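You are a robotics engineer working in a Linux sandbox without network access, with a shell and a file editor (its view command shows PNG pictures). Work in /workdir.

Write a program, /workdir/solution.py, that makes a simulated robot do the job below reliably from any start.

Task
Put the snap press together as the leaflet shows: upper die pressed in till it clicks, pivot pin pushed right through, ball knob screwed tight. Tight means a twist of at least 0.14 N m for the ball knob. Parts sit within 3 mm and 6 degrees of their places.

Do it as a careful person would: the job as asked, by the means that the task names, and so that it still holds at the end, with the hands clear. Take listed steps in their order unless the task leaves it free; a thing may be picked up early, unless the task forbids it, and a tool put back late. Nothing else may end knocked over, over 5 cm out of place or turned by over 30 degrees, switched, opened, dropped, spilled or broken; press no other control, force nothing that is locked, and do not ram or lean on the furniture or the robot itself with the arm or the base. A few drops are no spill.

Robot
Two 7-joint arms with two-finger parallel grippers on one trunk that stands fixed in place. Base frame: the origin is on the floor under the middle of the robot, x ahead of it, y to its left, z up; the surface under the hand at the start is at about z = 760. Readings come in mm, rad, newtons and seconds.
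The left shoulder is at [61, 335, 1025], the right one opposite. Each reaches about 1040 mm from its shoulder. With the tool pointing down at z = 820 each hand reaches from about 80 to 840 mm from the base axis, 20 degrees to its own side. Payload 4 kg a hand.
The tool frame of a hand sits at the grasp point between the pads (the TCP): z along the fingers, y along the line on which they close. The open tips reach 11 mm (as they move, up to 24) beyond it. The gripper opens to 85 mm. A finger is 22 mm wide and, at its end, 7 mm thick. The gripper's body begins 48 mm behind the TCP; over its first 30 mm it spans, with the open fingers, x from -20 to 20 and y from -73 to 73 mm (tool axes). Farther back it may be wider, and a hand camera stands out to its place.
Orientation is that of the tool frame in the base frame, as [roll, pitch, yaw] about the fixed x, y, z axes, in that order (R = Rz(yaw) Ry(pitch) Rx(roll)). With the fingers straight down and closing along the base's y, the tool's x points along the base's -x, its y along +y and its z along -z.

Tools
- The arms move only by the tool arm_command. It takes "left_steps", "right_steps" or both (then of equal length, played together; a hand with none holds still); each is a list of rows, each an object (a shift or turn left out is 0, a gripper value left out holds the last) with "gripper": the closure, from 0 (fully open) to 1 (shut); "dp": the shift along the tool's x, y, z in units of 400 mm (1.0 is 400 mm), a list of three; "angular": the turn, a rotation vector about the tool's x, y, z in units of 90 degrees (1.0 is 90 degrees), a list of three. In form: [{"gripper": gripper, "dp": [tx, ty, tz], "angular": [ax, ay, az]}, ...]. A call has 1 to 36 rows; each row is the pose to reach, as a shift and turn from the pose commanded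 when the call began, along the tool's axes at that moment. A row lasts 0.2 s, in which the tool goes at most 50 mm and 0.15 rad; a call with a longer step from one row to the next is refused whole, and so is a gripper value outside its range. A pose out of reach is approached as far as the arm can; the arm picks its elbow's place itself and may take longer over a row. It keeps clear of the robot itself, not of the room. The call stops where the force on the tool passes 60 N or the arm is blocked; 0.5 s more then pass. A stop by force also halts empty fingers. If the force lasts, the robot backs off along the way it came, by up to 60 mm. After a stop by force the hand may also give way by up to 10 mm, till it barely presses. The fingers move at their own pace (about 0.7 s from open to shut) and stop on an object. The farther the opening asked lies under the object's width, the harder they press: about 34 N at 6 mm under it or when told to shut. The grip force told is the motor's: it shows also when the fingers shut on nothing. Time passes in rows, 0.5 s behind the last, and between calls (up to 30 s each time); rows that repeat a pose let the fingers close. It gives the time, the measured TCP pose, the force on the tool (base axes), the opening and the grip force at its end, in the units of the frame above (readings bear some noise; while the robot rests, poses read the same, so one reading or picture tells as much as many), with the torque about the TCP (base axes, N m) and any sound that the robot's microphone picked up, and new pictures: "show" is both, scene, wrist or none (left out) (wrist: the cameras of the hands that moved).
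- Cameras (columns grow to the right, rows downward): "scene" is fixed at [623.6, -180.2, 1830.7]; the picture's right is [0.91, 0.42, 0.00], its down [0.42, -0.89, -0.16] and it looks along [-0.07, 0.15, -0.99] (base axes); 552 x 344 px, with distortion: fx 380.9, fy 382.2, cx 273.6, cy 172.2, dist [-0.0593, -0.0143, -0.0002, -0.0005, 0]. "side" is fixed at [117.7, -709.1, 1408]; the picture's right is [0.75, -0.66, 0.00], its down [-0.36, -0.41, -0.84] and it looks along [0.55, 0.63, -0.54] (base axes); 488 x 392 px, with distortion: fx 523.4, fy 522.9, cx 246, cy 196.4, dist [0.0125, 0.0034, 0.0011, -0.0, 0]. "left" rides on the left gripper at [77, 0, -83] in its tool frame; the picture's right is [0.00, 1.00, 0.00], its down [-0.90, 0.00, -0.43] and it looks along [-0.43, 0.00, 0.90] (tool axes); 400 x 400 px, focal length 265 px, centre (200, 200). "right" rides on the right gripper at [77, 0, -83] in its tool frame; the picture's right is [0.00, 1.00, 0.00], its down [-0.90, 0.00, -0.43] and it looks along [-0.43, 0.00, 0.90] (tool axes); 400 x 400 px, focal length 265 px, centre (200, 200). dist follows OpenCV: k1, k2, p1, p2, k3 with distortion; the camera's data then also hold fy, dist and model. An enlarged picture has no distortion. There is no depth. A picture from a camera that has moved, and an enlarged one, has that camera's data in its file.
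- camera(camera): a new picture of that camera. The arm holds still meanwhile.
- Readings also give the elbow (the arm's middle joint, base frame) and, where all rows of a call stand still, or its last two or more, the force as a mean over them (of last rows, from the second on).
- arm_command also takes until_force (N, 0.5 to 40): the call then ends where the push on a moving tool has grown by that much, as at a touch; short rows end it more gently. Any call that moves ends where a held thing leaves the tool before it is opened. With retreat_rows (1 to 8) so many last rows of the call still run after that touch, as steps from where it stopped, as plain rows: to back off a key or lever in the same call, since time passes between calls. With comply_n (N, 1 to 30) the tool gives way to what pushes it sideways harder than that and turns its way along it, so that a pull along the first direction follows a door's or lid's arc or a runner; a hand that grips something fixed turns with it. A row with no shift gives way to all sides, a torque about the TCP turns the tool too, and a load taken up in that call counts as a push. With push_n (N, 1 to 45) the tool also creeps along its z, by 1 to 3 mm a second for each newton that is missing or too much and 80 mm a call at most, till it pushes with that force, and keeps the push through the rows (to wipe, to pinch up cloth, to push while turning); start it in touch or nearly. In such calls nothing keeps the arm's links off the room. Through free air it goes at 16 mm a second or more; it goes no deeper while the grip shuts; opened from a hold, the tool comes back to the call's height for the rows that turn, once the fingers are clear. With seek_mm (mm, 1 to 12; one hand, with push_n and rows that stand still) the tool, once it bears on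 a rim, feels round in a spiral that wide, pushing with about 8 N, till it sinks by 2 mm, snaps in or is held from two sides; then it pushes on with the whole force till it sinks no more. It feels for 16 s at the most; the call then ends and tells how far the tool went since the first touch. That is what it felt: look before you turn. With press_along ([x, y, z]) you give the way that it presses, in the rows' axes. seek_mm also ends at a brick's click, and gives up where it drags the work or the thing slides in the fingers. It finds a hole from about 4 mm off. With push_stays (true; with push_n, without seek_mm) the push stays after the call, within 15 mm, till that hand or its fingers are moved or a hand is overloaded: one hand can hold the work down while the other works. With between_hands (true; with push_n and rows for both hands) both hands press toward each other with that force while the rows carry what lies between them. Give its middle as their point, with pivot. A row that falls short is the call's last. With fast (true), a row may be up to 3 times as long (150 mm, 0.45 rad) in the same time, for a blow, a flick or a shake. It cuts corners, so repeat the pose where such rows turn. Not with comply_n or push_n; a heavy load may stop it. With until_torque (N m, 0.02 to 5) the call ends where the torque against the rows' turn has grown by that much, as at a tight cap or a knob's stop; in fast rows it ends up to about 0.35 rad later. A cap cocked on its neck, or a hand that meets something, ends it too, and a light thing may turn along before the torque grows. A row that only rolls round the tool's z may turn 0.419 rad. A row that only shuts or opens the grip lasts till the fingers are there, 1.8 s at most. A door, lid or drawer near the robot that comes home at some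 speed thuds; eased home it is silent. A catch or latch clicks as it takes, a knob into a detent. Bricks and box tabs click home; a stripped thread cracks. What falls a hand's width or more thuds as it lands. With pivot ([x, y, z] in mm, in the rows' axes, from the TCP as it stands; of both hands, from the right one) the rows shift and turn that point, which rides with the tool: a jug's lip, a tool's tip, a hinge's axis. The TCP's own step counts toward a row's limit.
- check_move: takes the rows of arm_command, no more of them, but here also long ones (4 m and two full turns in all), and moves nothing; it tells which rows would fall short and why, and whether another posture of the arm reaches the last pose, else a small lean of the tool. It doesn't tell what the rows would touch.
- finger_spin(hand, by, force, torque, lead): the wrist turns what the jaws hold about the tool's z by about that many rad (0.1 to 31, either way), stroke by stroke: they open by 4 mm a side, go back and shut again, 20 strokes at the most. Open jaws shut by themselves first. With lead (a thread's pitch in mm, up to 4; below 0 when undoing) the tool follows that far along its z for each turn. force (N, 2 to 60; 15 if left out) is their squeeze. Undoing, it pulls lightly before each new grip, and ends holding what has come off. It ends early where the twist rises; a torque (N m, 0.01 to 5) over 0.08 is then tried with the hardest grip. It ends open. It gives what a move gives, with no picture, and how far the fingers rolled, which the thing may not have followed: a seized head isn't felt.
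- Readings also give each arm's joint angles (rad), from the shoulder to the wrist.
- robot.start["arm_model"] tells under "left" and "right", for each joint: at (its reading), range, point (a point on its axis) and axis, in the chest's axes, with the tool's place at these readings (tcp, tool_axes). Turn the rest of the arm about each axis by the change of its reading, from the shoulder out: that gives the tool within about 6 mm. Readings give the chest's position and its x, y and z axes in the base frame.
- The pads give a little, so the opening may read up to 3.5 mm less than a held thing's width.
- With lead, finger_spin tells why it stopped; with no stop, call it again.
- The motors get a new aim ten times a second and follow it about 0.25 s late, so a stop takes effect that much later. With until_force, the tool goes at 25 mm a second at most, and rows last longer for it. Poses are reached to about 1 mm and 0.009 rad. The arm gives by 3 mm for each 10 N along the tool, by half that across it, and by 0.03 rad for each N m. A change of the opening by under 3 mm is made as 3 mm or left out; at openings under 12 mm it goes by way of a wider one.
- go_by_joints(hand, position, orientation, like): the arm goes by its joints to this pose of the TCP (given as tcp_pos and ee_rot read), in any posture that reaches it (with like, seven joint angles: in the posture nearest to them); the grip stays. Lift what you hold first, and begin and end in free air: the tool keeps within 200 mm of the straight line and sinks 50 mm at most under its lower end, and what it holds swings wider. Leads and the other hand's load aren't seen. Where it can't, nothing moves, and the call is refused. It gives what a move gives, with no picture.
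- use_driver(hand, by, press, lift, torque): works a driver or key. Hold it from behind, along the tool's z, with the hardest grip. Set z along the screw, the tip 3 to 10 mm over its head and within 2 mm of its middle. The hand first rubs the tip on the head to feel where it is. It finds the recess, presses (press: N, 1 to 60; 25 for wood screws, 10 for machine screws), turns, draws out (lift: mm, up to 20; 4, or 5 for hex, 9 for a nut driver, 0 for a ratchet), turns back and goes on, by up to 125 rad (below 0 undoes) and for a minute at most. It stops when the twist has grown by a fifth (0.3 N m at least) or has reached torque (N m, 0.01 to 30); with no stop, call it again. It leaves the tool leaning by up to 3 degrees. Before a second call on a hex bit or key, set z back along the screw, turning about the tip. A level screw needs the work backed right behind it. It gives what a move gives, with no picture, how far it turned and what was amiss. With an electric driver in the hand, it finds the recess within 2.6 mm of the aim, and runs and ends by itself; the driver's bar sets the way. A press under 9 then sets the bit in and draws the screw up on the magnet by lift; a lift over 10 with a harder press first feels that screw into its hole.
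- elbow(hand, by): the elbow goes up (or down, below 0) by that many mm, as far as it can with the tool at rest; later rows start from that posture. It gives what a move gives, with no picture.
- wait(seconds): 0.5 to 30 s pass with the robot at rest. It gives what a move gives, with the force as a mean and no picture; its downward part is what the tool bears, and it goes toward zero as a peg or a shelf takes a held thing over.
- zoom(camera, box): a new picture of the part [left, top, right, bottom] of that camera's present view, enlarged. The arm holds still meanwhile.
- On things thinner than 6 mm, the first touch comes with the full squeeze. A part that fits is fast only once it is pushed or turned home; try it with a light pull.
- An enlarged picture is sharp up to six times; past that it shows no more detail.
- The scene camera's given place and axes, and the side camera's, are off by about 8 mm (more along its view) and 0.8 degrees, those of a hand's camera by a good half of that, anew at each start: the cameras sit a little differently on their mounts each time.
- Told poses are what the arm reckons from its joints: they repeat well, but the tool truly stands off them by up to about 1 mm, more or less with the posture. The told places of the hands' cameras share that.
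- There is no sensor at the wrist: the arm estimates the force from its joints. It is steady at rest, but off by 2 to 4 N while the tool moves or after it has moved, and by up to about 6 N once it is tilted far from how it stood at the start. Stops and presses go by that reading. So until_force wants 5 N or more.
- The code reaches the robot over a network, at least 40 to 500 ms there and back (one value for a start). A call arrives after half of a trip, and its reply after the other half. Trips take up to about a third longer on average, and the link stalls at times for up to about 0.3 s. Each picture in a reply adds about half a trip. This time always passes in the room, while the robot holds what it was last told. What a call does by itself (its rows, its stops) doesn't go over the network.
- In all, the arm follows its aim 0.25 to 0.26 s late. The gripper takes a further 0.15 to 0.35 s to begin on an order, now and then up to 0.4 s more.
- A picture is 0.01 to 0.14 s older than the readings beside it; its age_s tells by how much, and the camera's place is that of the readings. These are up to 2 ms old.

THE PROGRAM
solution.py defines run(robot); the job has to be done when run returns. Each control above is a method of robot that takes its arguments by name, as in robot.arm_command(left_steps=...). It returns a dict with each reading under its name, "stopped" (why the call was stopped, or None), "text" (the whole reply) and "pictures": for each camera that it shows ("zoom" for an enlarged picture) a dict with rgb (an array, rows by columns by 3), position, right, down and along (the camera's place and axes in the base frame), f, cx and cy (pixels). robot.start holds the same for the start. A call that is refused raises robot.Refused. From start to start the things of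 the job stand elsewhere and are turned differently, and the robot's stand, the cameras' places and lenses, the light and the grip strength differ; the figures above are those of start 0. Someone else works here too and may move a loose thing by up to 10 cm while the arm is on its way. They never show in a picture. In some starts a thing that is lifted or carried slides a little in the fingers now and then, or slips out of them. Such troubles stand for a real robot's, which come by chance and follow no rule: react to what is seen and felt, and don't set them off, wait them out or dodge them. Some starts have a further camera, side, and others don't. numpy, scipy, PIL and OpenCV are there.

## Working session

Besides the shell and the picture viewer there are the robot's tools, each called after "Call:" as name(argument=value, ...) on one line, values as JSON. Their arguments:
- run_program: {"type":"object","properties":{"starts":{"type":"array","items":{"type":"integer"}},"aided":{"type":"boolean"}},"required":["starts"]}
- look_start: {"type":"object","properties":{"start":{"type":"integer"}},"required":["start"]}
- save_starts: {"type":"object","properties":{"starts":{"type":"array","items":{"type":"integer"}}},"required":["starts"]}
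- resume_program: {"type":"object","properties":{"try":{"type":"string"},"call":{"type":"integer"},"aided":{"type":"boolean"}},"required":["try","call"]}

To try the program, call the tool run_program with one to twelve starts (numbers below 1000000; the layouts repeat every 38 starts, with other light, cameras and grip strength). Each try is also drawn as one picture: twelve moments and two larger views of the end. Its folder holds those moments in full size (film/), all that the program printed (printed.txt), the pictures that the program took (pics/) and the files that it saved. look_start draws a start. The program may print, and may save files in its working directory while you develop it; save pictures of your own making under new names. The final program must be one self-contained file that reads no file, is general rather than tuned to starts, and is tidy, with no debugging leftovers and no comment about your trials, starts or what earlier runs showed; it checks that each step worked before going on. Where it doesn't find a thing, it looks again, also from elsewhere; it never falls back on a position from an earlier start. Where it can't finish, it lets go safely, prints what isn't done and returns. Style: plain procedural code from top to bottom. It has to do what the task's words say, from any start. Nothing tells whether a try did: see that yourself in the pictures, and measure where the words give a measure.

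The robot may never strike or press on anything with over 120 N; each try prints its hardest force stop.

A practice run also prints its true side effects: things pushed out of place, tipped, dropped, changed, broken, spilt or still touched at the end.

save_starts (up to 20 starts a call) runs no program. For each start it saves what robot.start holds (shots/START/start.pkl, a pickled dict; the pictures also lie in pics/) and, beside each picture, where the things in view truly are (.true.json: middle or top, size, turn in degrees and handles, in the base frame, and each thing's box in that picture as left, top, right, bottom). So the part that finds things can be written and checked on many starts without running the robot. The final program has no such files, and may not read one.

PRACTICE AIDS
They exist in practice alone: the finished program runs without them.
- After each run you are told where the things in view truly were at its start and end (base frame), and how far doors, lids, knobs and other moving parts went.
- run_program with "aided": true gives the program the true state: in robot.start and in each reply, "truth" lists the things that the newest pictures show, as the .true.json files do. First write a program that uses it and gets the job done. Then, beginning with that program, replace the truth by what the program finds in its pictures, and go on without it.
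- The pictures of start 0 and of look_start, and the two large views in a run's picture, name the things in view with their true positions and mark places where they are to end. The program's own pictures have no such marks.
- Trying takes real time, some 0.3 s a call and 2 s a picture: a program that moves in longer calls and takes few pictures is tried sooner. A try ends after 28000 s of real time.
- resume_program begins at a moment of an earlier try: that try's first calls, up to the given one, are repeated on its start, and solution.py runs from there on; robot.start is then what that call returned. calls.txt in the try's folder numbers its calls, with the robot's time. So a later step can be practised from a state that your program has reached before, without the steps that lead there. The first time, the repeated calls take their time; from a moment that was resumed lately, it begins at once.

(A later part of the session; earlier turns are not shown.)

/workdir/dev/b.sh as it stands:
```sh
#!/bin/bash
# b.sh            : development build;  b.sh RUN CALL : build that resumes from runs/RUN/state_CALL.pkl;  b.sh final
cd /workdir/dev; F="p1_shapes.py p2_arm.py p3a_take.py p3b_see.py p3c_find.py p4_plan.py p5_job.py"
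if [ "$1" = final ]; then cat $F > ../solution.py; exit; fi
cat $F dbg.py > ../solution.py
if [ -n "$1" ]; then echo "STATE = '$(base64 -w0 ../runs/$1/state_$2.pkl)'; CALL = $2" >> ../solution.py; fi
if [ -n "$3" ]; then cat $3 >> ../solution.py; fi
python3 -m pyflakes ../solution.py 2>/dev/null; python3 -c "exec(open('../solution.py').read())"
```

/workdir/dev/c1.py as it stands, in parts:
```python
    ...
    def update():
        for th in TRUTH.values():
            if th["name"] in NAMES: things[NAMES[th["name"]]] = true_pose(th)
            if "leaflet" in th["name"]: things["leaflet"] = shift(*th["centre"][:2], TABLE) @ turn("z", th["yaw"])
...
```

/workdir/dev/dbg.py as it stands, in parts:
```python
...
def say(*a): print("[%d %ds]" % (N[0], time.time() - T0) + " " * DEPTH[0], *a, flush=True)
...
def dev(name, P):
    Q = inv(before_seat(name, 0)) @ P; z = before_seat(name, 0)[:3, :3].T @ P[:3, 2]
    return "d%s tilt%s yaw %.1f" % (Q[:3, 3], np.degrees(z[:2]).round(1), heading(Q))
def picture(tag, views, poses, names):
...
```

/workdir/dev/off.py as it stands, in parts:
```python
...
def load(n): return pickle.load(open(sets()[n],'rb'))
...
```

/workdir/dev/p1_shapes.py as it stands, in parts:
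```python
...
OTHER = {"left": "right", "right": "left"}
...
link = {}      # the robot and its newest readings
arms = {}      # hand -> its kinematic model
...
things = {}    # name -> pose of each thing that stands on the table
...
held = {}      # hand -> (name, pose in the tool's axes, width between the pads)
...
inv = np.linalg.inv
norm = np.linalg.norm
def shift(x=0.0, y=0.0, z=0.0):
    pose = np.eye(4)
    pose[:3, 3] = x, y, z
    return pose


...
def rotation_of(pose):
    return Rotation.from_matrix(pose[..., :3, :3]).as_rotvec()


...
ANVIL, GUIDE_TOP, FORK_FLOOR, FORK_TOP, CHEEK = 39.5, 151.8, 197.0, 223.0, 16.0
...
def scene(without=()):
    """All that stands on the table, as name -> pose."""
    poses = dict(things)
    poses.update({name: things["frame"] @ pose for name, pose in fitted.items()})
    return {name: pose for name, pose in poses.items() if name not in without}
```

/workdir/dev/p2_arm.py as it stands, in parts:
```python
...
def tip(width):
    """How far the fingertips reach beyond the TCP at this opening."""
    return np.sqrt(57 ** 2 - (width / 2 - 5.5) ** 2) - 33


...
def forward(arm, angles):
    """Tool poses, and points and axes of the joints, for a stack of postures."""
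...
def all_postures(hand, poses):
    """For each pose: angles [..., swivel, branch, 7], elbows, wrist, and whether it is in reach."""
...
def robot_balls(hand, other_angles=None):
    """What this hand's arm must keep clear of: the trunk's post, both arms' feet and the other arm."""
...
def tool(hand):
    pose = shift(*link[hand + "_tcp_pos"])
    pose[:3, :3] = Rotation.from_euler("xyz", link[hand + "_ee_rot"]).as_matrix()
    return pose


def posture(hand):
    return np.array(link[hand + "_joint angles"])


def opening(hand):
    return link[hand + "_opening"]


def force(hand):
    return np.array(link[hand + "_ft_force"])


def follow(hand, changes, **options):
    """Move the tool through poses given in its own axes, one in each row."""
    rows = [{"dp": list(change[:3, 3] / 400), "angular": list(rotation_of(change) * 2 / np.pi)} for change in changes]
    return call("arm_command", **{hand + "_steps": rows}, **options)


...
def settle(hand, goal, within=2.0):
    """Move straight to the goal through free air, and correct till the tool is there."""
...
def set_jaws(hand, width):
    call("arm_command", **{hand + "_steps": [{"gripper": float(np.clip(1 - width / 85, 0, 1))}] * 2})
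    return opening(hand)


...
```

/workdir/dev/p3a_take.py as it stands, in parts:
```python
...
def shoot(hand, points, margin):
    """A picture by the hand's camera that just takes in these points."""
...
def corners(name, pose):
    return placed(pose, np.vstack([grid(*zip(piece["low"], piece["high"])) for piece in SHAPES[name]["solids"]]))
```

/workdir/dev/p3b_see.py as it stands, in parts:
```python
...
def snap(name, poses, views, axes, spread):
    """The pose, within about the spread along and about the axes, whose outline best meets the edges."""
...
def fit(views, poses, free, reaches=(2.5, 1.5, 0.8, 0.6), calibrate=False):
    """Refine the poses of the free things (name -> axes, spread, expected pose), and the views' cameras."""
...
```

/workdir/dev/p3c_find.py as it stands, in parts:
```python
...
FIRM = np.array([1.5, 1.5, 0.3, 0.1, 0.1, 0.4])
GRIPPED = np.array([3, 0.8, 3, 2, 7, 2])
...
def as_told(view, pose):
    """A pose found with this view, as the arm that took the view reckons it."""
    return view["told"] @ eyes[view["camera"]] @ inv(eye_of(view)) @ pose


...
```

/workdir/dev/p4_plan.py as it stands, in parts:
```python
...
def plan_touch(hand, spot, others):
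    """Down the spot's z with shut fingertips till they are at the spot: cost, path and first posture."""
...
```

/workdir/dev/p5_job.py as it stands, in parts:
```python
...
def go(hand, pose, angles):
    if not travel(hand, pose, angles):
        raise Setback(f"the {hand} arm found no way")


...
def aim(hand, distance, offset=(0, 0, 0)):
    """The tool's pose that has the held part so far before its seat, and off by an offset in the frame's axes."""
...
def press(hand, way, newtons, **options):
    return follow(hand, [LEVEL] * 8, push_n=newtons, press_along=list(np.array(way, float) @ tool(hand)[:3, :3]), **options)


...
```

View /workdir/start0/pics/000_side.png

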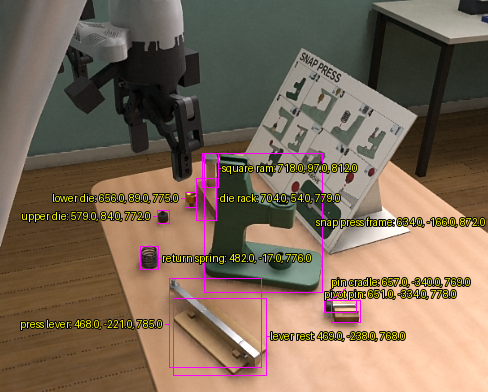

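```bash
cd /workdir; for s in 38 39 41 43 47 48 49 45 42 40; do echo "== $s"; grep -n -E "=====|upper|press |snap|pop|STOPPED" runs/026_start$s/printed.txt | awk '/===== upper die/{f=1} /===== lever/{f=0} f' | cut -c1-170 | sed 's/np.float64//g' | head -42; done | head -230
```

```text
== 38
41:[420 822s] ===== upper die
42:[432 843s]  v14_r_upperdie [579.   83.5 772.2] z[0. 0. 1.] sup 0.96 truth [579.0, 84.0, 772.0] y-133.0 t180
44:[444 858s]  last_look left upper die [ 1.15 -0.38 -0.44]
45:[452 865s]  grip left upper die 16.6 -> 7.9 [-1.1  1.   1. ]
47:[463 894s]  v15_m_upperdie moved [-2.08 -0.28 -0.12] [-0.9 -0.3  0.3] sup [1.   0.92] [0.94 0.  ] frame moved [-0.1 -1.3] 
48:[471 903s]  grip right upper die 31.0 -> 21.6 [-1.5 -1.1  0.8]
49:[508 976s]  v16_m_upperdie moved [-2.72  1.19 -1.62] [ 0.2 -7.4  0.6] sup [0.95 0.92 0.9 ] [0.91 0.8  0.82] frame moved [-0.3  0.2] 
50:[520 1006s]  press l 12 z 982.1 [(11.9), (0.7)]
51:[534 1053s]  press l 13 z 982.1 [(13.6), (-2.0)]
52:[535 1058s]  press r 8 z 853.0 [(13.0), (-6.1)]
53:[536 1064s]  press l 19 z 982.1 [(19.5), (-3.0)]
54:[537 1069s]  press r 14 z 853.9 [(19.8), (-13.6)]
55:[538 1075s]  press l 25 z 982.1 [(25.2), (-13.4)]
56:[539 1081s]  press r 20 z 854.8 [(25.5), (-14.5)]
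57:[540 1087s]  press l 31 z 982.0 [(31.7), (-14.1)]
58:[541 1093s]  STOPPED arm_command stopped in row 8 (right hand): the arm was blocked; the commanded pose is now the measured one
59:[541 1093s]  press r 26 z 858.2 [(3.6), (-4.8)]
60:[542 1098s]  press l 37 z 981.8 [(34.9), (-4.8)]
61:[543 1105s]  STOPPED arm_command stopped in row 8 (right hand): the arm was blocked (hand on something outside); the commanded pose is now the measured one
62:[543 1105s]  press r 32 z 857.9 [(36.1), (-6.8)]
63:[544 1111s]  STOPPED arm_command stopped in row 8 (left hand): the arm was blocked; the commanded pose is now the measured one
64:[544 1111s]  press l 43 z 982.1 [(3.2), (-1.0)]
65:[545 1115s]  press r 2 z 857.1 [(2.8), (-1.4)]
66:[568 1165s]  v17_m_upperdie moved [-0.67  0.56  0.28] [ 0.   6.  -0.4] sup [0.89 0.95 0.79] [0.91 0.99 0.82] frame moved [-0.6  0.1] 
67:[577 1188s]  press l 12 z 982.1 [(11.4), (1.4)]
68:[591 1228s]  press l 13 z 982.0 [(12.4), (-0.1)]
69:[592 1234s]  press r 8 z 855.7 [(12.6), (-10.6)]
70:[593 1239s]  press l 19 z 982.2 [(18.8), (-10.0)]
71:[594 1245s]  press r 14 z 856.1 [(18.8), (-12.9)]
72:[595 1250s]  press l 25 z 982.1 [(25.3), (-12.9)]
73:[596 1256s]  press r 20 z 857.2 [(25.7), (-14.2)]
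74:[597 1261s]  press l 31 z 982.1 [(31.5), (-14.1)]
75:[598 1269s]  STOPPED arm_command stopped in row 8 (right hand): the arm was blocked (hand on something outside); the commanded pose is now the measured one
76:[598 1269s]  press r 26 z 858.1 [(30.9), (-7.4)]
77:[599 1276s]  STOPPED arm_command stopped in row 8 (left hand): the arm was blocked; the commanded pose is now the measured one
78:[599 1276s]  press l 37 z 982.3 [(0.2), (-0.1)]
79:[600 1281s]  press r 2 z 857.4 [(1.8), (-0.8)]
80:[624 1334s]  v18_m_upperdie moved [-0.01  0.39 -0.49] [-0.1  0.7 -1.6] sup [0.98 0.93 0.77] [0.92 0.87 0.82] frame moved [0.1 0.1] 
81:[633 1359s]  press l 12 z 982.4 [(11.8), (1.8)]
82:[647 1399s]  press l 13 z 982.5 [(13.3), (-3.0)]
83:[648 1405s]  press r 8 z 855.8 [(13.3), (-6.9)]
84:[649 1410s]  press l 19 z 982.4 [(19.0), (-4.4)]
== 39
33:[270 555s] ===== upper die
34:[275 564s]  v12_r_upperdie [419.1 129.2 772.2] z[0. 0. 1.] sup 0.99 truth [420.0, 130.0, 772.0] y-81.0 t180
36:[285 578s]  last_look right upper die [ 1.61 -0.64 -0.5 ]
37:[295 585s]  grip right upper die 16.8 -> 7.9 [-0.2 -0.2  0.6]
39:[310 611s]  v13_m_upperdie moved [ 0.77 -0.46 -1.74] [-0.9  0.1  0.1] sup [1. 1.] [0.   0.94] frame moved [-0.1  0.8] 
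40:[317 620s]  grip left upper die 31.4 -> 21.4 [0.5 2.4 0.9]
46:upper die: the left arm found no way
47:[331 645s] ===== recover
50:[350 686s] ===== upper die
51:[379 739s]  v15_m_upperdie moved [-0.78  0.15 -1.23] [ 0.1  0.7 -0.1] sup [0.99 1.   0.99] [0.87 0.72 0.79] frame moved [-0.5 -0.1] 
52:[391 766s]  press r 12 z 982.1 [(1.6), (12.2)]
53:[401 796s]  press r 13 z 982.2 [(-1.5), (13.4)]
54:[402 802s]  press l 8 z 850.1 [(-8.7), (13.4)]
55:[403 807s]  press r 19 z 982.2 [(-8.9), (19.2)]
56:[404 812s]  press l 14 z 850.6 [(-11.5), (19.2)]
57:[405 817s]  press r 25 z 982.2 [(-11.4), (25.3)]
58:[406 823s]  press l 20 z 851.6 [(-12.0), (25.4)]
59:[407 828s]  press r 31 z 982.1 [(-11.8), (31.1)]
60:[408 832s]  STOPPED arm_command stopped in row 7 (left hand): the arm was blocked; the commanded pose is now the measured one
61:[408 832s]  press l 26 z 854.2 [(0.0), (3.8)]
62:[409 837s]  press r 37 z 981.9 [(-1.8), (37.1)]
63:[410 843s]  STOPPED arm_command stopped in row 8 (left hand): the arm was blocked; the commanded pose is now the measured one
64:[410 843s]  press l 32 z 854.5 [(-5.0), (36.9)]
65:[411 845s]  STOPPED arm_command stopped in row 1 (right hand): the arm was blocked (arm near the other arm); the commanded pose is now the measured one
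66:[411 845s]  press r 43 z 982.1 [(-1.3), (3.1)]
67:[412 850s]  press l 2 z 854.5 [(-0.9), (3.1)]
68:[434 898s]  v16_m_upperdie moved [-0.32  0.06  0.91] [-0.   5.9  0.2] sup [1.   0.99 1.  ] [0.89 0.53 0.8 ] frame moved [0.1 0.2] 
69:[443 923s]  press r 12 z 981.4 [(1.2), (12.0)]
70:[453 957s]  press r 13 z 981.5 [(-4.2), (13.7)]
71:[454 963s]  press l 8 z 852.3 [(-6.8), (13.9)]
72:[455 969s]  press r 19 z 981.5 [(-5.4), (19.4)]
73:[456 973s]  press l 14 z 852.9 [(-12.8), (19.4)]
74:[457 978s]  press r 25 z 981.4 [(-12.8), (24.7)]
75:[458 984s]  press l 20 z 853.5 [(-13.8), (25.1)]
76:[459 989s]  press r 31 z 981.4 [(-13.7), (31.4)]
77:[460 996s]  STOPPED arm_command stopped in row 8 (left hand): the arm was blocked; the commanded pose is now the measured one
78:[460 996s]  press l 26 z 854.9 [(-9.6), (31.2)]
79:[461 1002s]  press r 37 z 981.3 [(-6.6), (36.7)]
80:[462 1009s]  press l 32 z 856.7 [(-19.4), (37.3)]
81:[463 1014s]  press r 43 z 981.3 [(-19.3), (42.7)]
82:[464 1020s]  STOPPED arm_command stopped in row 7 (left hand): the arm was blocked (hand on something outside); the commanded pose is now the measured one
83:[464 1020s]  press l 38 z 859.1 [(-2.4), (1.0)]
== 41
43:[408 746s] ===== upper die
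44:[413 753s]  v14_r_upperdie [633.2 216.2 772.4] z[-0. -0.  1.] sup 1.00 truth [634.0, 217.0, 772.0] y-78.0 t180
46:[416 758s]  last_look left upper die [-0.15  0.28  0.  ]
47:[423 763s]  grip left upper die 16.9 -> 7.9 [ 1.1  0.3 -0.1]
49:[436 784s]  v15_m_upperdie moved [ 0.38 -0.14 -0.48] [ 0.3 -0.  -0.1] sup [0.99 0.99] [0. 0.] frame moved [0. 0.] 
50:[448 795s]  grip right upper die 29.9 -> 21.6 [-2.7  1.2  0.5]
51:[480 850s]  v16_m_upperdie moved [-0.48  0.43 -0.91] [0.2 0.9 0.2] sup [0.97 0.99 0.99] [0.95 0.98 0.96] frame moved [0.1 0.7] 
52:[490 871s]  press l 12 z 981.8 [(11.8), (-1.9)]
53:[504 909s]  press l 13 z 981.8 [(12.8), (-4.9)]
54:[505 914s]  press r 8 z 853.4 [(12.8), (-8.2)]
55:[506 921s]  press l 19 z 981.7 [(18.3), (-7.7)]
56:[507 927s]  press r 14 z 853.6 [(18.5), (-14.7)]
57:[508 933s]  press l 25 z 981.7 [(24.1), (-14.6)]
58:[509 938s]  press r 20 z 854.2 [(24.2), (-17.4)]
59:[510 943s]  press l 31 z 982.1 [(31.0), (-17.3)]
60:[511 949s]  press r 26 z 855.5 [(30.9), (-20.7)]
61:[512 954s]  press l 37 z 982.0 [(36.4), (-20.5)]
62:[513 961s]  STOPPED arm_command stopped in row 8 (right hand): the arm was blocked; the commanded pose is now the measured one
63:[513 961s]  press r 32 z 856.1 [(35.8), (-10.5)]
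64:[514 967s]  press l 43 z 981.8 [(42.9), (-8.2)]
65:[515 973s]  STOPPED arm_command stopped in row 8 (right hand): the arm was blocked (hand on something outside); the commanded pose is now the measured one
66:[515 973s]  press r 38 z 857.8 [(42.9), (-9.3)]
67:[516 978s]  press l 45 z 981.8 [(45.7), (-7.6)]
68:[517 985s]  STOPPED arm_command stopped in row 8 (right hand): the arm was blocked (hand on something outside); the commanded pose is now the measured one
69:[517 985s]  press r 43 z 858.1 [(45.4), (-7.5)]
70:[518 992s]  press r 2 z 858.0 [(45.6), (-4.6)]
71:[536 1025s]  v17_m_upperdie moved [-0.97 -0.26  1.52] [-0.   8.1  0.2] sup [0.89 0.99 0.93] [0.94 0.97 0.97] frame moved [-0.1  0.1] 
72:[543 1044s]  press l 12 z 981.9 [(12.4), (-0.4)]
73:[553 1072s]  press l 13 z 982.0 [(12.4), (-6.1)]
74:[554 1077s]  press r 8 z 857.0 [(12.5), (-8.7)]
75:[555 1082s]  press l 19 z 981.9 [(19.4), (-7.8)]
76:[556 1086s]  press r 14 z 857.2 [(19.6), (-14.5)]
77:[557 1091s]  press l 25 z 981.9 [(25.0), (-14.3)]
78:[558 1096s]  press r 20 z 857.3 [(25.0), (-19.7)]
79:[559 1100s]  press l 31 z 982.0 [(30.4), (-19.8)]
80:[560 1104s]  press r 26 z 858.2 [(30.4), (-23.0)]
81:[561 1109s]  press l 37 z 982.0 [(37.5), (-22.8)]
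82:[562 1114s]  press r 32 z 858.7 [(37.6), (-27.8)]
83:[563 1118s]  press l 43 z 982.0 [(43.4), (-28.1)]
84:[564 1125s]  STOPPED arm_command stopped in row 8 (right hand): the arm was blocked (hand on something outside); the commanded pose is now the measured one
85:[564 1125s]  press r 38 z 858.2 [(42.4), (-12.0)]
86:[565 1129s]  press l 45 z 981.7 [(45.4), (-8.6)]
== 43
47:[396 747s] ===== upper die
48:[405 761s]  v14_r_upperdie [569.2 205.9 772.2] z[-0.  0.  1.] sup 0.99 truth [569.0, 205.0, 772.0] y-109.0 t180
50:[411 772s]  last_look left upper die [ 0.26 -0.87 -0.1 ]
51:[423 781s]  grip left upper die 16.0 -> 8.0 [1.5 0.  2.1]
53:[441 819s]  v15_m_upperdie moved [ 0.9  -0.3   1.16] [ 0.6  0.7 -0.1] sup [0.91 0.93] [0.89 0.  ] frame moved [ 0.4 -0.1] 
54:[450 831s]  grip right upper die 30.0 -> 21.6 [-1.1 -1.2  2.9]
55:[485 904s]  v16_m_upperdie moved [ 0.59  0.57 -0.19] [-0.1  1.3 -0.2] sup [0.99 0.92 0.94] [0.95 0.99 0.88] frame moved [-0.3 -0. ] 
56:[495 930s]  press l 12 z 982.5 [(12.2), (6.5)]
57:[503 960s]  press l 13 z 982.5 [(12.2), (4.0)]
58:[504 966s]  press r 8 z 849.6 [(12.5), (-8.5)]
59:[505 972s]  press l 19 z 982.5 [(18.9), (-8.2)]
60:[506 978s]  press r 14 z 850.4 [(18.7), (-10.0)]
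61:[507 985s]  press l 25 z 982.4 [(25.6), (-9.9)]
62:[508 994s]  STOPPED arm_command stopped in row 8 (right hand): the arm was blocked; the commanded pose is now the measured one
63:[508 994s]  press r 20 z 851.2 [(23.9), (-3.9)]
64:[509 1000s]  press l 31 z 982.2 [(31.1), (0.1)]
65:[510 1007s]  press r 26 z 853.9 [(31.8), (-15.0)]
66:[511 1012s]  press l 37 z 982.3 [(37.8), (-14.7)]
67:[512 1017s]  STOPPED arm_command stopped in row 7 (right hand): the arm was blocked; the commanded pose is now the measured one
68:[512 1017s]  press r 32 z 856.9 [(0.3), (1.6)]
69:[513 1022s]  press l 43 z 982.2 [(40.9), (-2.6)]
70:[514 1030s]  STOPPED arm_command stopped in row 8 (right hand): the arm was blocked (hand on something outside); the commanded pose is now the measured one
71:[514 1030s]  press r 38 z 856.9 [(40.2), (-1.6)]
72:[515 1036s]  STOPPED arm_command stopped in row 8 (left hand): the arm was blocked; the commanded pose is now the measured one
73:[515 1036s]  press l 45 z 982.4 [(-0.3), (3.7)]
74:[516 1041s]  press r 2 z 857.5 [(0.9), (-3.2)]
75:[534 1079s]  v17_m_upperdie moved [-1.48 -0.25  2.76] [-0.2 19.  -0.3] sup [1.   0.98 0.99] [0.91 0.97 0.89] frame moved [-2.7  5.8] 
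76:[542 1097s]  press l 12 z 982.6 [(11.3), (4.9)]
77:[556 1137s]  press l 13 z 982.5 [(13.2), (-0.7)]
78:[557 1142s]  press r 8 z 856.6 [(13.4), (-8.3)]
79:[558 1147s]  press l 19 z 982.2 [(19.7), (-8.3)]
80:[559 1151s]  press r 14 z 856.7 [(19.7), (-14.1)]
81:[560 1156s]  press l 25 z 982.5 [(25.9), (-13.8)]
82:[561 1161s]  press r 20 z 857.3 [(25.9), (-18.0)]
83:[562 1167s]  press l 31 z 982.4 [(31.5), (-17.7)]
84:[563 1173s]  press r 26 z 857.3 [(31.6), (-22.5)]
85:[564 1180s]  press l 37 z 982.2 [(38.0), (-22.4)]
86:[565 1189s]  STOPPED arm_command stopped in row 8 (right hand): the arm was blocked (hand on something outside); the commanded pose is now the measured one
87:[565 1189s]  press r 32 z 856.9 [(38.2), (-4.7)]
88:[566 1197s]  STOPPED arm_command stopped in row 8 (left hand): the arm was blocked; the commanded pose is now the measured one
89:[566 1197s]  press l 43 z 982.3 [(-0.1), (4.2)]
90:[567 1203s]  press r 2 z 856.8 [(0.8), (-2.1)]
== 47
38:[303 610s] ===== upper die
39:[307 616s]  v12_r_upperdie [567.7 191.4 772.4] z[-0. -0.  1.] sup 1.00 truth [567.0, 195.0, 772.0] y-139.0 t180
41:[310 621s]  last_look left upper die [-0.39  1.99 -0.58]
42:[316 627s]  grip left upper die 16.4 -> 8.0 [0.8 0.9 3.8]
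44:[332 656s]  v13_m_upperdie moved [-0.62 -0.84 -0.38] [1.4 0.8 0.2] sup [0.77 0.95] [0.92 0.  ] frame moved [-0.3  1.2] 
45:[343 670s]  grip right upper die 30.4 -> 21.6 [-3.7 -1.5  0.3]
46:[370 722s]  v14_m_upperdie moved [ 0.05  0.82 -3.72] [ 0.3 -1.6 -0.3] sup [0.94 1.   0.98] [0.91 0.99 0.81] frame moved [ 0.6 -1.9] 
47:[379 746s]  press l 12 z 983.2 [(12.1), (1.4)]
48:[390 778s]  press l 13 z 983.1 [(12.9), (-0.2)]
49:[391 782s]  press r 8 z 852.1 [(12.3), (-8.7)]
50:[392 786s]  press l 19 z 983.3 [(19.3), (-8.5)]
51:[393 790s]  press r 14 z 852.5 [(19.4), (-14.8)]
52:[394 793s]  press l 25 z 983.3 [(25.1), (-14.9)]
53:[395 797s]  press r 20 z 852.7 [(25.4), (-16.6)]
54:[396 802s]  TEXT heard: snap
55:[396 802s]  press l 31 z 983.2 [(31.3), (-16.7)]
56:[397 807s]  STOPPED arm_command stopped in row 8 (right hand): the arm was blocked; the commanded pose is now the measured one
57:[397 807s]  press r 26 z 853.6 [(31.1), (-7.0)]
58:[398 811s]  press r 2 z 853.6 [(31.1), (-4.0)]
59:[418 841s]  v15_m_upperdie moved [-0.12 -0.9  -0.24] [ 0.1  0.1 -0. ] sup [0.98 0.96] [0.92 0.94] frame moved [ 0.1 -1.1] 
60:[418 841s]  check upper die 0.36 d[-0.3   0.09 -0.18] tilt[ 0.1 -0.2] yaw -0.3 truth [685.0, 26.0, 860.0] y80.0 t180
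== 48
67:[512 986s] ===== upper die
68:[522 999s]  v16_r_upperdie [554.  153.8 772.4] z[-0. -0.  1.] sup 0.98 truth [554.0, 155.0, 772.0] y-88.0 t180
70:[527 1007s]  last_look left upper die [0.5  0.3  0.08]
71:[533 1013s]  grip left upper die 16.0 -> 8.0 [ 0.7 -0.5  0.2]
73:[549 1042s]  v17_m_upperdie moved [ 0.38 -0.37 -0.21] [-0.2 -0.2  0. ] sup [0.93 1.  ] [0.9 0. ] frame moved [ 1.  -0.5] 
74:[557 1052s]  grip right upper die 30.7 -> 21.1 [ 3.  -0.8  1.9]
75:[594 1116s]  v18_m_upperdie moved [ 1.7   0.32 -0.98] [0.1 1.4 0.1] sup [1.   0.97 0.98] [0.99 0.89 0.83] frame moved [-0.8  0.1] 
76:[602 1139s]  press l 12 z 982.2 [(11.8), (-2.3)]
77:[616 1185s]  press l 13 z 982.2 [(12.4), (-2.9)]
78:[617 1192s]  press r 8 z 851.0 [(12.6), (-7.4)]
79:[618 1198s]  press l 19 z 982.1 [(19.2), (-4.5)]
80:[619 1205s]  press r 14 z 851.3 [(19.5), (-14.2)]
81:[620 1211s]  press l 25 z 982.1 [(25.1), (-13.2)]
82:[621 1217s]  press r 20 z 851.9 [(25.2), (-20.6)]
83:[622 1223s]  press l 31 z 982.2 [(31.7), (-20.8)]
84:[623 1229s]  TEXT heard: snap
85:[623 1229s]  press r 26 z 853.3 [(30.7), (-24.2)]
86:[624 1234s]  press r 2 z 852.8 [(30.1), (-1.9)]
87:[648 1275s]  v19_m_upperdie moved [ 2.64  1.16 -0.13] [ 0.6 -0.4  0.1] sup [0.62 0.97] [0.97 0.73] frame moved [-1.   0.6] 
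88:[648 1275s]  check upper die 3.70 d[ 3.65  0.5  -0.25] tilt[-0.4 -0.6] yaw 0.1 truth [646.0, -59.0, 860.0] y-92.0 t180
== 49
48:[402 818s] ===== upper die
49:[413 832s]  v14_r_upperdie [494.7 105.9 772.3] z[0. 0. 1.] sup 1.00 
51:[416 838s]  last_look left upper die [ 0.26 -0.41 -0.51]
52:[424 845s]  grip left upper die 15.9 -> 8.1 [-0.9  0.2  0.5]
54:[437 869s]  v15_m_upperdie moved [-0.22 -0.52 -2.4 ] [-0.3  0.6  0. ] sup [0.98 1.  ] [0.99 0.87] frame moved [ 0.2 -0.4] 
55:[444 878s]  grip right upper die 30.3 -> 21.6 [-0.6  0.5 -1. ]
56:[469 935s]  v16_m_upperdie moved [-0.86  0.23 -0.28] [ 0.  -0.  -0.1] sup [0.97 0.92 0.89] [0.95 0.78 0.91] frame moved [-0.9  0.1] 
57:[476 954s]  press l 12 z 982.2 [(12.1), (1.4)]
58:[490 999s]  press l 13 z 982.1 [(12.1), (-1.4)]
59:[491 1005s]  press r 8 z 853.6 [(12.2), (-6.7)]
60:[492 1011s]  press l 19 z 982.0 [(20.3), (-6.5)]
61:[493 1017s]  press r 14 z 853.8 [(20.4), (-13.7)]
62:[494 1023s]  press l 25 z 982.2 [(24.2), (-12.6)]
63:[495 1029s]  press r 20 z 854.6 [(24.5), (-18.8)]
```

```bash
cd /workdir; for s in 41 43 49; do echo "== $s"; grep -n -E "=====|upper|press |snap|pop|STOPPED" runs/026_start$s/printed.txt | awk '/===== upper die/{f=1} /===== lever/{f=0} f' | cut -c1-150 | sed 's/np.float64//g' | grep -v "press l .. z 98" | tail -12; done; cat runs/026_start38/calls.txt | sed -n '519,545p' | cut -c1-220
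```

```text
== 41
117:[698 1480s]  press r 8 z 855.4 [(12.7), (-6.3)]
119:[700 1490s]  press r 14 z 855.5 [(18.5), (-14.7)]
121:[702 1499s]  press r 20 z 855.9 [(24.1), (-20.5)]
123:[704 1509s]  press r 26 z 855.7 [(31.1), (-21.4)]
125:[706 1520s]  STOPPED arm_command stopped in row 8 (right hand): the arm was blocked; the commanded pose is now the measured one
126:[706 1520s]  press r 32 z 855.7 [(36.2), (-11.3)]
128:[708 1530s]  STOPPED arm_command stopped in row 8 (right hand): the arm was blocked; the commanded pose is now the measured one
129:[708 1530s]  TEXT heard: snap
130:[708 1530s]  press r 38 z 858.0 [(43.3), (-8.8)]
131:[709 1534s]  press r 2 z 858.0 [(43.1), (-3.9)]
132:[730 1567s]  v21_m_upperdie moved [-0.55  0.33 -0.26] [0.1 0.3 0. ] sup [1.   0.99] [0.93 1.  ] frame moved [ 0.1 -0.1] 
133:[730 1567s]  check upper die 0.75 d[-0.55  0.43 -0.26] tilt[ 0.4 -0.1] yaw -0.1 truth [589.0, 48.0, 860.0] y44.0 t180
== 43
107:upper die: the upper die didn't go in
108:[629 1409s] ===== recover
111:[654 1460s] ===== upper die
112:[676 1507s]  v20_m_upperdie moved [ 0.71 -0.09 -0.55] [0.2 1.2 0.1] sup [0.96 0.89 0.98] [0.93 0.99 0.94] frame moved [-0.1  1.3] 
115:[702 1584s]  press r 8 z 856.6 [(13.0), (-8.6)]
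117:[704 1596s]  press r 14 z 856.9 [(19.2), (-14.4)]
119:[706 1605s]  press r 20 z 857.5 [(25.5), (-20.7)]
120:[707 1610s]  TEXT heard: snap
122:[708 1615s]  press r 26 z 858.3 [(31.1), (-23.2)]
123:[709 1621s]  press r 2 z 858.0 [(30.4), (-0.7)]
124:[730 1654s]  v21_m_upperdie moved [ 0.21  1.28 -0.05] [-0.1  0.4  0. ] sup [1.   0.91] [0.91 0.91] frame moved [-0.   0.8] 
125:[730 1654s]  check upper die 0.61 d[ 0.26  0.4  -0.08] tilt[0.4 0.1] yaw 0.5 truth [658.0, -88.0, 860.0] y-145.0 t180
== 49
52:[424 845s]  grip left upper die 15.9 -> 8.1 [-0.9  0.2  0.5]
54:[437 869s]  v15_m_upperdie moved [-0.22 -0.52 -2.4 ] [-0.3  0.6  0. ] sup [0.98 1.  ] [0.99 0.87] frame moved [ 0.2 -0.4] 
55:[444 878s]  grip right upper die 30.3 -> 21.6 [-0.6  0.5 -1. ]
56:[469 935s]  v16_m_upperdie moved [-0.86  0.23 -0.28] [ 0.  -0.  -0.1] sup [0.97 0.92 0.89] [0.95 0.78 0.91] frame moved [-0.9  0.1] 
59:[491 1005s]  press r 8 z 853.6 [(12.2), (-6.7)]
61:[493 1017s]  press r 14 z 853.8 [(20.4), (-13.7)]
63:[495 1029s]  press r 20 z 854.6 [(24.5), (-18.8)]
65:[497 1042s]  TEXT heard: snap
66:[497 1042s]  press r 26 z 856.0 [(31.7), (-23.0)]
67:[498 1048s]  press r 2 z 855.6 [(31.4), (-2.1)]
68:[518 1080s]  v17_m_upperdie moved [-0.69  0.26 -0.36] [-0.2  0.2 -0. ] sup [0.98 0.98] [0.96 0.99] frame moved [-0.4  0.5] 
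69:[518 1080s]  check upper die 0.44 d[-0.24 -0.23 -0.29] tilt[0.2 0.2] yaw 0.4 truth [527.0, -85.0, 860.0] y-37.0 t180
519 998.9 s arm_command
520 1001.3 s arm_command
521 1002.5 s arm_command
522 1003.5 s arm_command
523 1005.2 s arm_command
524 1006.1 s arm_command
525 1007.1 s arm_command
526 1008.3 s arm_command
527 1009.5 s arm_command
528 1010.4 s arm_command
529 1011.4 s arm_command
530 1012.4 s arm_command
531 1013.4 s arm_command
532 1015.5 s arm_command
533 1016.9 s arm_command
534 1019.2 s arm_command
535 1021.6 s arm_command
536 1024.0 s arm_command
537 1026.4 s arm_command
538 1028.8 s arm_command
539 1031.1 s arm_command
540 1033.5 s arm_command
541 1036.3 s arm_command
542 1038.7 s arm_command
543 1041.5 s arm_command
544 1044.4 s arm_command
545 1046.8 s arm_command
```

View /workdir/runs/026_start38/v17_m_upperdie.jpg

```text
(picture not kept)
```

```bash
cd /workdir/dev; cat > x1.py <<'EOF'

class Done(BaseException): pass
def show(tag, hand, pic=False):
    F = things["frame"][:3, :3].T
    other = OTHER[hand]
    name, carried, _ = held[hand]
    s = "%s die(told) %s F %s T %s | top %s F %s" % (tag, dev(name, tool(hand) @ carried), F @ force(hand), F @ np.array(link[hand + "_wrist_torque"]), (inv(things["frame"]) @ tool(other))[:3, 3], F @ force(other))
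    say(s, opening(hand), link[hand + "_finger_force"], link["heard"])
    if pic:
        view = shoot(hand, corners(name, tool(hand) @ carried), 22)
        poses = {**scene(), name: tool(hand) @ carried}
        axes = tool(hand) @ shift(z=tip(22) - 7)
        for part in (1, 0.6, 0.3): poses[name] = snap(name, poses, [view], axes, GRIPPED * part)
        poses = fit([view], poses, {"frame": (things["frame"], FIRM, things["frame"]), name: (axes, GRIPPED, tool(hand) @ carried)}, (1.5, 1, 0.7, 0.5))
        Q = inv(axes) @ as_told(view, poses[name]) @ inv(tool(hand) @ carried) @ axes
        say("   ", picture("x", [view], poses, ["frame", name]), "in hand", Q[:3, 3], np.degrees(rotation_of(Q)).round(1), "frame", (inv(things["frame"]) @ as_told(view, poses["frame"]))[:3, 3])
def snap_in(hand, name):
    other = OTHER[hand]
    cost, path, angles = plan_touch(other, things["frame"] @ shift(z=FORK_FLOOR + 3), robot_balls(other))
    set_jaws(other, 0)
    go(other, path[0], angles)
    settle(other, path[1], 0.5)
    say("tool z in frame", things["frame"][:3, :3].T @ tool(hand)[:3, 2], "x", things["frame"][:3, :3].T @ tool(hand)[:3, 0], posture(hand), "top", things["frame"][:3, :3].T @ tool(other)[:3, 2])
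    show("start", hand, True)
    press(other, (0, 0, -1), 30, push_stays=True)
    link["heard"] = ""
    settle(hand, aim(hand, 11.5), 0.25)
    show("clear", hand, True)
    for k in range(16):
        up = tool(hand)[:3, :3].T @ (0, 0, 2.0 if k < 3 else 1.0)
        r = follow(hand, [shift(*up)] * 3)
        show("k%d" % k, hand, k % 2)
        if r["stopped"] or "snap" in link["heard"]: break
    show("end", hand, True)
    raise Done
_run2 = run
def run(robot):
    try: _run2(robot)
    except Done: pass
EOF
ls ../runs/026_start39/state*; ./b.sh 026_start39 350 x1.py
```

```text
../runs/026_start39/state_137.pkl
../runs/026_start39/state_203.pkl
../runs/026_start39/state_270.pkl
../runs/026_start39/state_331.pkl
../runs/026_start39/state_350.pkl
../runs/026_start39/state_523.pkl
../runs/026_start39/state_540.pkl
../runs/026_start39/state_72.pkl
../runs/026_start39/state_741.pkl
../runs/026_start39/state_761.pkl
../runs/026_start39/state_930.pkl
../runs/026_start39/state_933.pkl
../runs/026_start39/state_955.pkl
../runs/026_start39/state_985.pkl
../runs/026_start39/state_995.pkl
```

Call:
resume_program(try="026_start39", call=350, aided=true)

```text
start 39: the program ran to its end; ended at 719 s after 69 calls; force stops 0; side effects: press ram is still touched; press upper is still touched; picture: runs/027_start39/film.png
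truly, at the start (base frame, mm): snap press frame middle [573.0, 75.0, 872.0], turned -40.0 degrees; lower die middle [541.0, 294.0, 786.0], turned -57.0 degrees; return spring middle [482.0, 198.0, 776.0], turned 164.0 degrees; square ram middle [516.0, 332.0, 812.0], turned -57.0 degrees; press lever middle [618.0, -180.0, 785.0], turned -51.0 degrees; pivot pin middle [775.0, -4.0, 778.0], turned -73.0 degrees; upper die middle [420.0, 130.0, 772.0], turned -81.0 degrees; ball knob middle [566.0, 256.0, 804.0], turned -57.0 degrees; die rack middle [541.0, 294.0, 779.0], turned -57.0 degrees; lever rest middle [659.0, -172.0, 768.0], turned -40.0 degrees
truly, at the end (base frame, mm): snap press frame middle [573.0, 76.0, 872.0], turned -40.0 degrees; lower die middle [551.0, 95.0, 801.0], turned -94.0 degrees; return spring middle [550.0, 95.0, 928.0], turned 165.0 degrees; square ram middle [551.0, 95.0, 910.0], turned -130.0 degrees; press lever middle [618.0, -180.0, 785.0], turned -51.0 degrees; pivot pin middle [775.0, -4.0, 778.0], turned -73.0 degrees; upper die middle [550.0, 95.0, 859.0], turned -178.0 degrees; ball knob middle [565.0, 256.0, 804.0], turned -56.0 degrees; die rack middle [540.0, 294.0, 779.0], turned -56.0 degrees; pin cradle middle [783.0, -2.0, 769.0], turned -73.0 degrees; lever rest middle [659.0, -172.0, 768.0], turned -40.0 degrees; snap press leaflet middle [750.0, 396.0, 893.0], turned -63.0 degrees
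s]  k6 die(told) d[-0.04  0.4  -1.82] tilt[-0.1  0.3] yaw -59.6 F [-1.34  2.53  0.3 ] T [ 0.14 -0.45 -0.38] | top [ -7.22  -1.68 222.16] F [-1.01 -6.69 30.21] 21.1 41.8 
[405 911s]  k7 die(told) d[-0.02  0.24 -1.75] tilt[-0.   0.4] yaw -59.8 F [-0.68  3.61 -0.3 ] T [ 0.1  -0.42 -0.41] | top [ -7.14  -1.62 222.16] F [-0.72 -6.58 30.31] 21.1 41.9 
[406 912s]      v07_x in hand [ 0.93 -0.11 -0.06] [-0.  -0.9 -0.2] frame [-0.18  0.06  1.12]
[407 919s]  k8 die(told) d[-0.13  0.03 -1.69] tilt[0.1 0.5] yaw -59.7 F [-0.51  3.87 -3.8 ] T [ 0.05 -0.43 -0.43] | top [ -7.13  -1.48 222.26] F [-1.   -6.55 30.41] 21.1 42.0 
[408 924s]  k9 die(told) d[-0.11  0.32 -1.69] tilt[0.3 0.4] yaw -59.7 F [-1.12  1.79 -8.4 ] T [-0.04 -0.36 -0.45] | top [ -7.06  -1.55 222.16] F [-1.04 -6.97 30.31] 21.1 41.9 
[409 925s]      v08_x in hand [ 0.91 -0.23  0.14] [ 0.  -0.8 -0.2] frame [-0.23  0.14  1.16]
[410 930s]  k10 die(told) d[-0.21  0.11 -1.54] tilt[0.3 0.5] yaw -59.7 F [ -0.75   1.19 -12.5 ] T [-0.07 -0.34 -0.33] | top [ -7.05  -1.41 222.26] F [-1.07 -6.48 30.41] 21.1 41.6 
[411 936s]  k11 die(told) d[-0.19  0.24 -1.57] tilt[0.4 0.6] yaw -59.7 F [ -0.86   0.7  -12.4 ] T [-0.04 -0.36 -0.34] | top [ -7.05  -1.41 222.26] F [-1.09 -6.76 30.31] 21.1 41.6 
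[412 937s]      v09_x in hand [0.74 0.05 0.14] [-0.  -1.  -0.1] frame [0.03 0.06 0.96]
[413 943s]  k12 die(told) d[-0.27  0.02 -1.52] tilt[0.5 0.8] yaw -59.8 F [ -0.63   0.89 -11.9 ] T [-0.16 -0.28 -0.33] | top [ -7.05  -1.41 222.26] F [-0.93 -6.49 30.31] 21.1 42.1 
[414 947s]  k13 die(told) d[-0.41  0.16 -1.58] tilt[0.6 1. ] yaw -59.8 F [ -0.45   0.52 -12.1 ] T [-0.13 -0.29 -0.31] | top [ -7.05  -1.41 222.26] F [-1.08 -6.62 30.21] 21.1 42.3 
[415 948s]      v10_x in hand [ 1.14 -0.02  1.21] [0.  6.  0.2] frame [-0.2   0.3   1.23]
[416 952s]  k14 die(told) d[-0.42  0.16 -1.61] tilt[0.7 1.1] yaw -59.7 F [ -0.4    0.31 -11.9 ] T [-0.14 -0.31 -0.29] | top [ -7.05  -1.41 222.26] F [-1.22 -6.6  30.51] 21.1 41.9 
[417 958s]  k15 die(told) d[-0.5   0.09 -1.56] tilt[0.8 1.2] yaw -59.7 F [ -0.25   0.43 -12.1 ] T [-0.12 -0.36 -0.32] | top [ -7.05  -1.41 222.26] F [-1.19 -6.32 30.41] 21.1 41.8 
[418 959s]      v11_x in hand [1.05 0.17 1.31] [0.  6.4 0.3] frame [-0.01  0.13  1.19]
[418 959s]  end die(told) d[-0.5   0.09 -1.56] tilt[0.8 1.2] yaw -59.7 F [ -0.25   0.43 -12.1 ] T [-0.12 -0.36 -0.32] | top [ -7.05  -1.41 222.26] F [-1.19 -6.32 30.41] 21.1 41.8 
[419 960s]      v12_x in hand [0.99 0.05 0.26] [ 0.  -0.6 -0.4] frame [-0.02  0.14  1.2 ]
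```

```bash
cd /workdir; cut -c1-210 runs/027_start39/printed.txt | head -22
```

```text
[351 728s] ===== upper die
[376 800s]  v01_m_upperdie moved [-0.87  0.29 -1.49] [0.1 0.6 0. ] sup [0.99 0.99 1.  ] [0.88 0.62 0.78] frame moved [-0.6 -0. ] 
[386 834s]  tool z in frame [ 0.5   0.86 -0.  ] x [0. 0. 1.] [ 1.16  1.27  0.1   1.91 -1.47 -1.48 -0.04] top [ 0.62  0.16 -0.76]
[386 834s]  start die(told) d[  0.33  -1.17 -15.81] tilt[-0.3 -0.5] yaw -60.2 F [-1.84  3.29  1.  ] T [-0.02 -0.47 -0.35] | top [ -7.28  -1.6  224.46] F [0.41 0.6  0.3 ] 21.1 41.3 
[387 835s]      v02_x in hand [ 0.67 -0.07  0.28] [ 0.1 -0.  -0.1] frame [-0.02  0.02  0.81]
[388 845s]  press r 30 z 981.8 [np.float64(0.9), np.float64(30.2)]
[393 863s]  clear die(told) d[ -0.6    0.44 -11.82] tilt[-0.1  0.3] yaw -59.6 F [-0.65 -0.15  1.  ] T [ 0.16 -0.44 -0.04] | top [ -7.15  -1.76 222.16] F [-0.96 -6.91 30.11] 21.1 41.8 
[394 864s]      v03_x in hand [ 1.1  -0.02  0.09] [ 0.1 -0.2 -0.2] frame [-0.25 -0.2   1.21]
[395 869s]  k0 die(told) d[ 0.27  0.65 -9.42] tilt[-0.1  0.3] yaw -59.6 F [-1.54  0.28  1.3 ] T [ 0.03 -0.63 -0.27] | top [ -7.15  -1.76 222.16] F [-1.18 -6.96 30.31] 21.1 42.3 
[396 874s]  k1 die(told) d[-0.24  0.63 -7.72] tilt[-0.1  0.3] yaw -59.6 F [-0.98  1.01  0.5 ] T [ 0.22 -0.62 -0.13] | top [ -7.15  -1.76 222.16] F [-1.1  -6.9  30.01] 21.1 42.2 
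[397 875s]      v04_x in hand [0.21 0.23 0.23] [ 0.1 -1.1 -0.6] frame [-0.2  -0.04  1.02]
[398 882s]  k2 die(told) d[ 0.4   0.5  -6.02] tilt[-0.1  0.3] yaw -59.6 F [0.43 0.88 0.3 ] T [ 0.11 -0.49 -0.12] | top [ -7.08  -1.69 222.16] F [-0.89 -6.85 30.21] 21.1 42.5 
[399 888s]  k3 die(told) d[ 0.17  0.3  -4.45] tilt[-0.   0.4] yaw -59.6 F [-0.17  2.07  0.7 ] T [ 0.05 -0.54 -0.2 ] | top [ -7.14  -1.62 222.16] F [-1.08 -6.62 30.21] 21.1 41.8 
[400 889s]      v05_x in hand [ 1.15 -0.14  1.4 ] [ 0.  11.7  0.1] frame [-0.18 -0.    1.17]
[401 894s]  k4 die(told) d[ 0.09  0.24 -4.25] tilt[-0.   0.4] yaw -59.6 F [0.07 2.41 0.4 ] T [ 0.05 -0.53 -0.18] | top [ -7.14  -1.62 222.16] F [-1.09 -6.76 30.21] 21.1 42.7 
[402 899s]  k5 die(told) d[-0.06  0.11 -2.95] tilt[-0.   0.4] yaw -59.6 F [-0.3   3.01  1.2 ] T [ 0.05 -0.44 -0.26] | top [ -7.14  -1.62 222.16] F [-1.01 -6.69 30.21] 21.1 41.7 
[403 900s]      v06_x in hand [1.31 0.01 1.37] [ 0.1 11.7  0.4] frame [-0.13  0.07  1.04]
[404 906s]  k6 die(told) d[-0.04  0.4  -1.82] tilt[-0.1  0.3] yaw -59.6 F [-1.34  2.53  0.3 ] T [ 0.14 -0.45 -0.38] | top [ -7.22  -1.68 222.16] F [-1.01 -6.69 30.21] 21.1 41.8 
[405 911s]  k7 die(told) d[-0.02  0.24 -1.75] tilt[-0.   0.4] yaw -59.8 F [-0.68  3.61 -0.3 ] T [ 0.1  -0.42 -0.41] | top [ -7.14  -1.62 222.16] F [-0.72 -6.58 30.31] 21.1 41.9 
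[406 912s]      v07_x in hand [ 0.93 -0.11 -0.06] [-0.  -0.9 -0.2] frame [-0.18  0.06  1.12]
[407 919s]  k8 die(told) d[-0.13  0.03 -1.69] tilt[0.1 0.5] yaw -59.7 F [-0.51  3.87 -3.8 ] T [ 0.05 -0.43 -0.43] | top [ -7.13  -1.48 222.26] F [-1.   -6.55 30.41] 21.1 42.0 
[408 924s]  k9 die(told) d[-0.11  0.32 -1.69] tilt[0.3 0.4] yaw -59.7 F [-1.12  1.79 -8.4 ] T [-0.04 -0.36 -0.45] | top [ -7.06  -1.55 222.16] F [-1.04 -6.97 30.31] 21.1 41.9 
```

```bash
cd /workdir/dev; cat an.py | head -30; cat > /tmp/tq.py <<'EOF'
import sys,pickle,glob
sys.path.insert(0,'/workdir/dev')
src=''.join(open('/workdir/dev/'+f).read() for f in "p1_shapes.py p2_arm.py p3a_take.py p3b_see.py p3c_find.py p4_plan.py p5_job.py".split())
exec(src)
np.set_printoptions(precision=2,suppress=True,linewidth=200)
def go1(run,f,cap):
    st=pickle.load(open(sorted(glob.glob(f'/workdir/runs/{run}/state_*.pkl'))[0],'rb'))
    arms.update(st['arms'])
    d=pickle.load(open(glob.glob(f'/workdir/runs/{run}/{f}_*.pkl')[0],'rb'))
    hand=list(d['held'])[0]
    T=d['tools'][hand]; balls=d['views'][0]['robot']; n=len(balls)//2
    b=balls[:n] if hand=='left' else balls[n:]
    el=b[4,:3]
    ang,elb,wr,ok=all_postures(hand,T[None])
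    k=norm(elb[0]-el,axis=1).argmin()
    q=ang[0,k,0]
    tool_,pts,ax=(v[0] for v in forward(arms[hand],q))
    p=(T@d['held'][hand][1])[:3,3]
    arm=(np.cross(p-pts,[0,0,1.])*ax).sum(1)/1000
    g=(np.cross((T@shift(z=-150))[:3,3]-pts,[0,0,1.])*ax).sum(1)/1000
    print(run,f,hand,'cap',cap,'q',q,'arm',arm,'tau',abs(arm[4:6])*cap,'tool z',T[:3,2].round(2),'x_z %.2f'%T[2,0], 'ellerr %.0f'%norm(elb[0,k]-el))
go1('027_start39','v01',12.3)
go1('026_start39','v15',12)
go1('026_start39','v16',13.8)
go1('026_start38','v16',14.5)
go1('026_start41','v16',20.7)
go1('026_start41','v17',28)
go1('026_start43','v16',10)
go1('026_start43','v17',22.5)
go1('026_start43','v20',23.2)
go1('026_start47','v14',16.7)
go1('026_start48','v18',24.2)
go1('026_start49','v16',23)
print(arms['left']['lengths'],arms['left']['range'])
EOF
python3 /tmp/tq.py
```

```text
import sys,glob,pickle,numpy as np
sys.path.insert(0,'/workdir/dev'); import off
g=off.build('p1_shapes.py','p2_arm.py','p3a_take.py','p3b_see.py','p3c_find.py','p4_plan.py'); globals().update({k:v for k,v in g.items() if not k.startswith('__')})
np.set_printoptions(precision=2,suppress=True,linewidth=200)
def ld(run,pat):
    return [(f.split('/')[-1][:-4],pickle.load(open(f,'rb'))) for f in sorted(glob.glob(f'/workdir/runs/{run}*/{pat}.pkl'))]
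def amt(P): return np.r_[P[:3,3],np.degrees(rotation_of(P))]
def use(d):
    for k in ('eyes','things','fitted','held'): g[k].clear(); g[k].update(d[k])
027_start39 v01 left cap 12.3 q [ 1.09  1.27 -0.    1.89  1.71  1.57  3.13] arm [ 0.   -0.44  0.3  -0.03 -0.01  0.33  0.  ] tau [0.07 4.05] tool z [ 0.94  0.34 -0.  ] x_z 1.00 ellerr 23
026_start39 v15 left cap 12 q [1.09 1.27 0.   1.88 1.7  1.57 3.13] arm [ 0.   -0.44  0.3  -0.03 -0.    0.33  0.  ] tau [0.04 3.95] tool z [ 0.94  0.35 -0.  ] x_z 1.00 ellerr 13
026_start39 v16 left cap 13.8 q [1.33 1.3  0.33 1.88 1.55 1.24 3.13] arm [ 0.   -0.34  0.39  0.02 -0.    0.33  0.01] tau [0.03 4.52] tool z [ 0.94  0.35 -0.01] x_z 1.00 ellerr 6
026_start38 v16 right cap 14.5 q [-0.46  1.18 -0.27  1.94 -1.9   1.18 -3.1 ] arm [ 0.   -0.47 -0.37 -0.12  0.01  0.32  0.  ] tau [0.19 4.62] tool z [ 0.62  0.77 -0.14] x_z 0.99 ellerr 19
026_start41 v16 right cap 20.7 q [ 1.11  1.17  0.    1.75  1.92  1.35 -2.93] arm [ 0.   -0.57  0.27 -0.19  0.07  0.32  0.01] tau [1.39 6.58] tool z [ 0.99 -0.08 -0.14] x_z 0.99 ellerr 7
026_start41 v17 right cap 28 q [ 1.1   1.15  0.    1.76  1.93  1.32 -2.92] arm [ 0.   -0.58  0.26 -0.19  0.07  0.32  0.01] tau [1.9  8.83] tool z [ 0.98 -0.07 -0.16] x_z 0.99 ellerr 24
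026_start43 v16 right cap 10 q [-0.26  1.31 -0.25  1.67 -1.77  1.3   3.02] arm [ 0.   -0.51 -0.39 -0.13 -0.04  0.32  0.  ] tau [0.35 3.19] tool z [0.42 0.91 0.  ] x_z 1.00 ellerr 19
026_start43 v17 right cap 22.5 q [-0.41  1.35 -0.5   1.68 -1.65  1.05  3.04] arm [ 0.   -0.45 -0.47 -0.08 -0.02  0.32  0.  ] tau [0.52 7.22] tool z [ 0.42  0.91 -0.03] x_z 1.00 ellerr 17
026_start43 v20 right cap 23.2 q [-0.26  1.12 -0.29  1.43 -1.19  1.05  2.43] arm [ 0.   -0.52 -0.36 -0.18 -0.17  0.23  0.  ] tau [3.91 5.27] tool z [ 0.14  0.92 -0.37] x_z 0.93 ellerr 21
026_start47 v14 right cap 16.7 q [-0.07  1.34 -0.26  1.15 -1.37  1.22  2.44] arm [ 0.   -0.6  -0.39 -0.21 -0.19  0.24  0.  ] tau [3.18 4.08] tool z [ 0.07  0.99 -0.14] x_z 0.99 ellerr 8
026_start48 v18 right cap 24.2 q [-0.25  1.46 -0.51  0.89 -0.84  1.44  2.21] arm [ 0.   -0.5  -0.42 -0.09 -0.25  0.19 -0.  ] tau [6.13 4.61] tool z [-0.19  0.97 -0.14] x_z 0.99 ellerr 5
026_start49 v16 right cap 23 q [-0.31  1.21 -0.27  1.61 -1.16  1.31  2.74] arm [ 0.   -0.37 -0.37 -0.01 -0.12  0.29  0.  ] tau [2.74 6.72] tool z [-0.07  0.99 -0.14] x_z 0.99 ellerr 13
[420.77 314.42 309.5 ] [[-3.05  3.05]
 [-2.2   2.2 ]
 [-3.05  3.05]
 [ 0.03  2.53]
 [-3.05  3.05]
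 [-2.04  2.04]
 [-3.05  3.05]]
```

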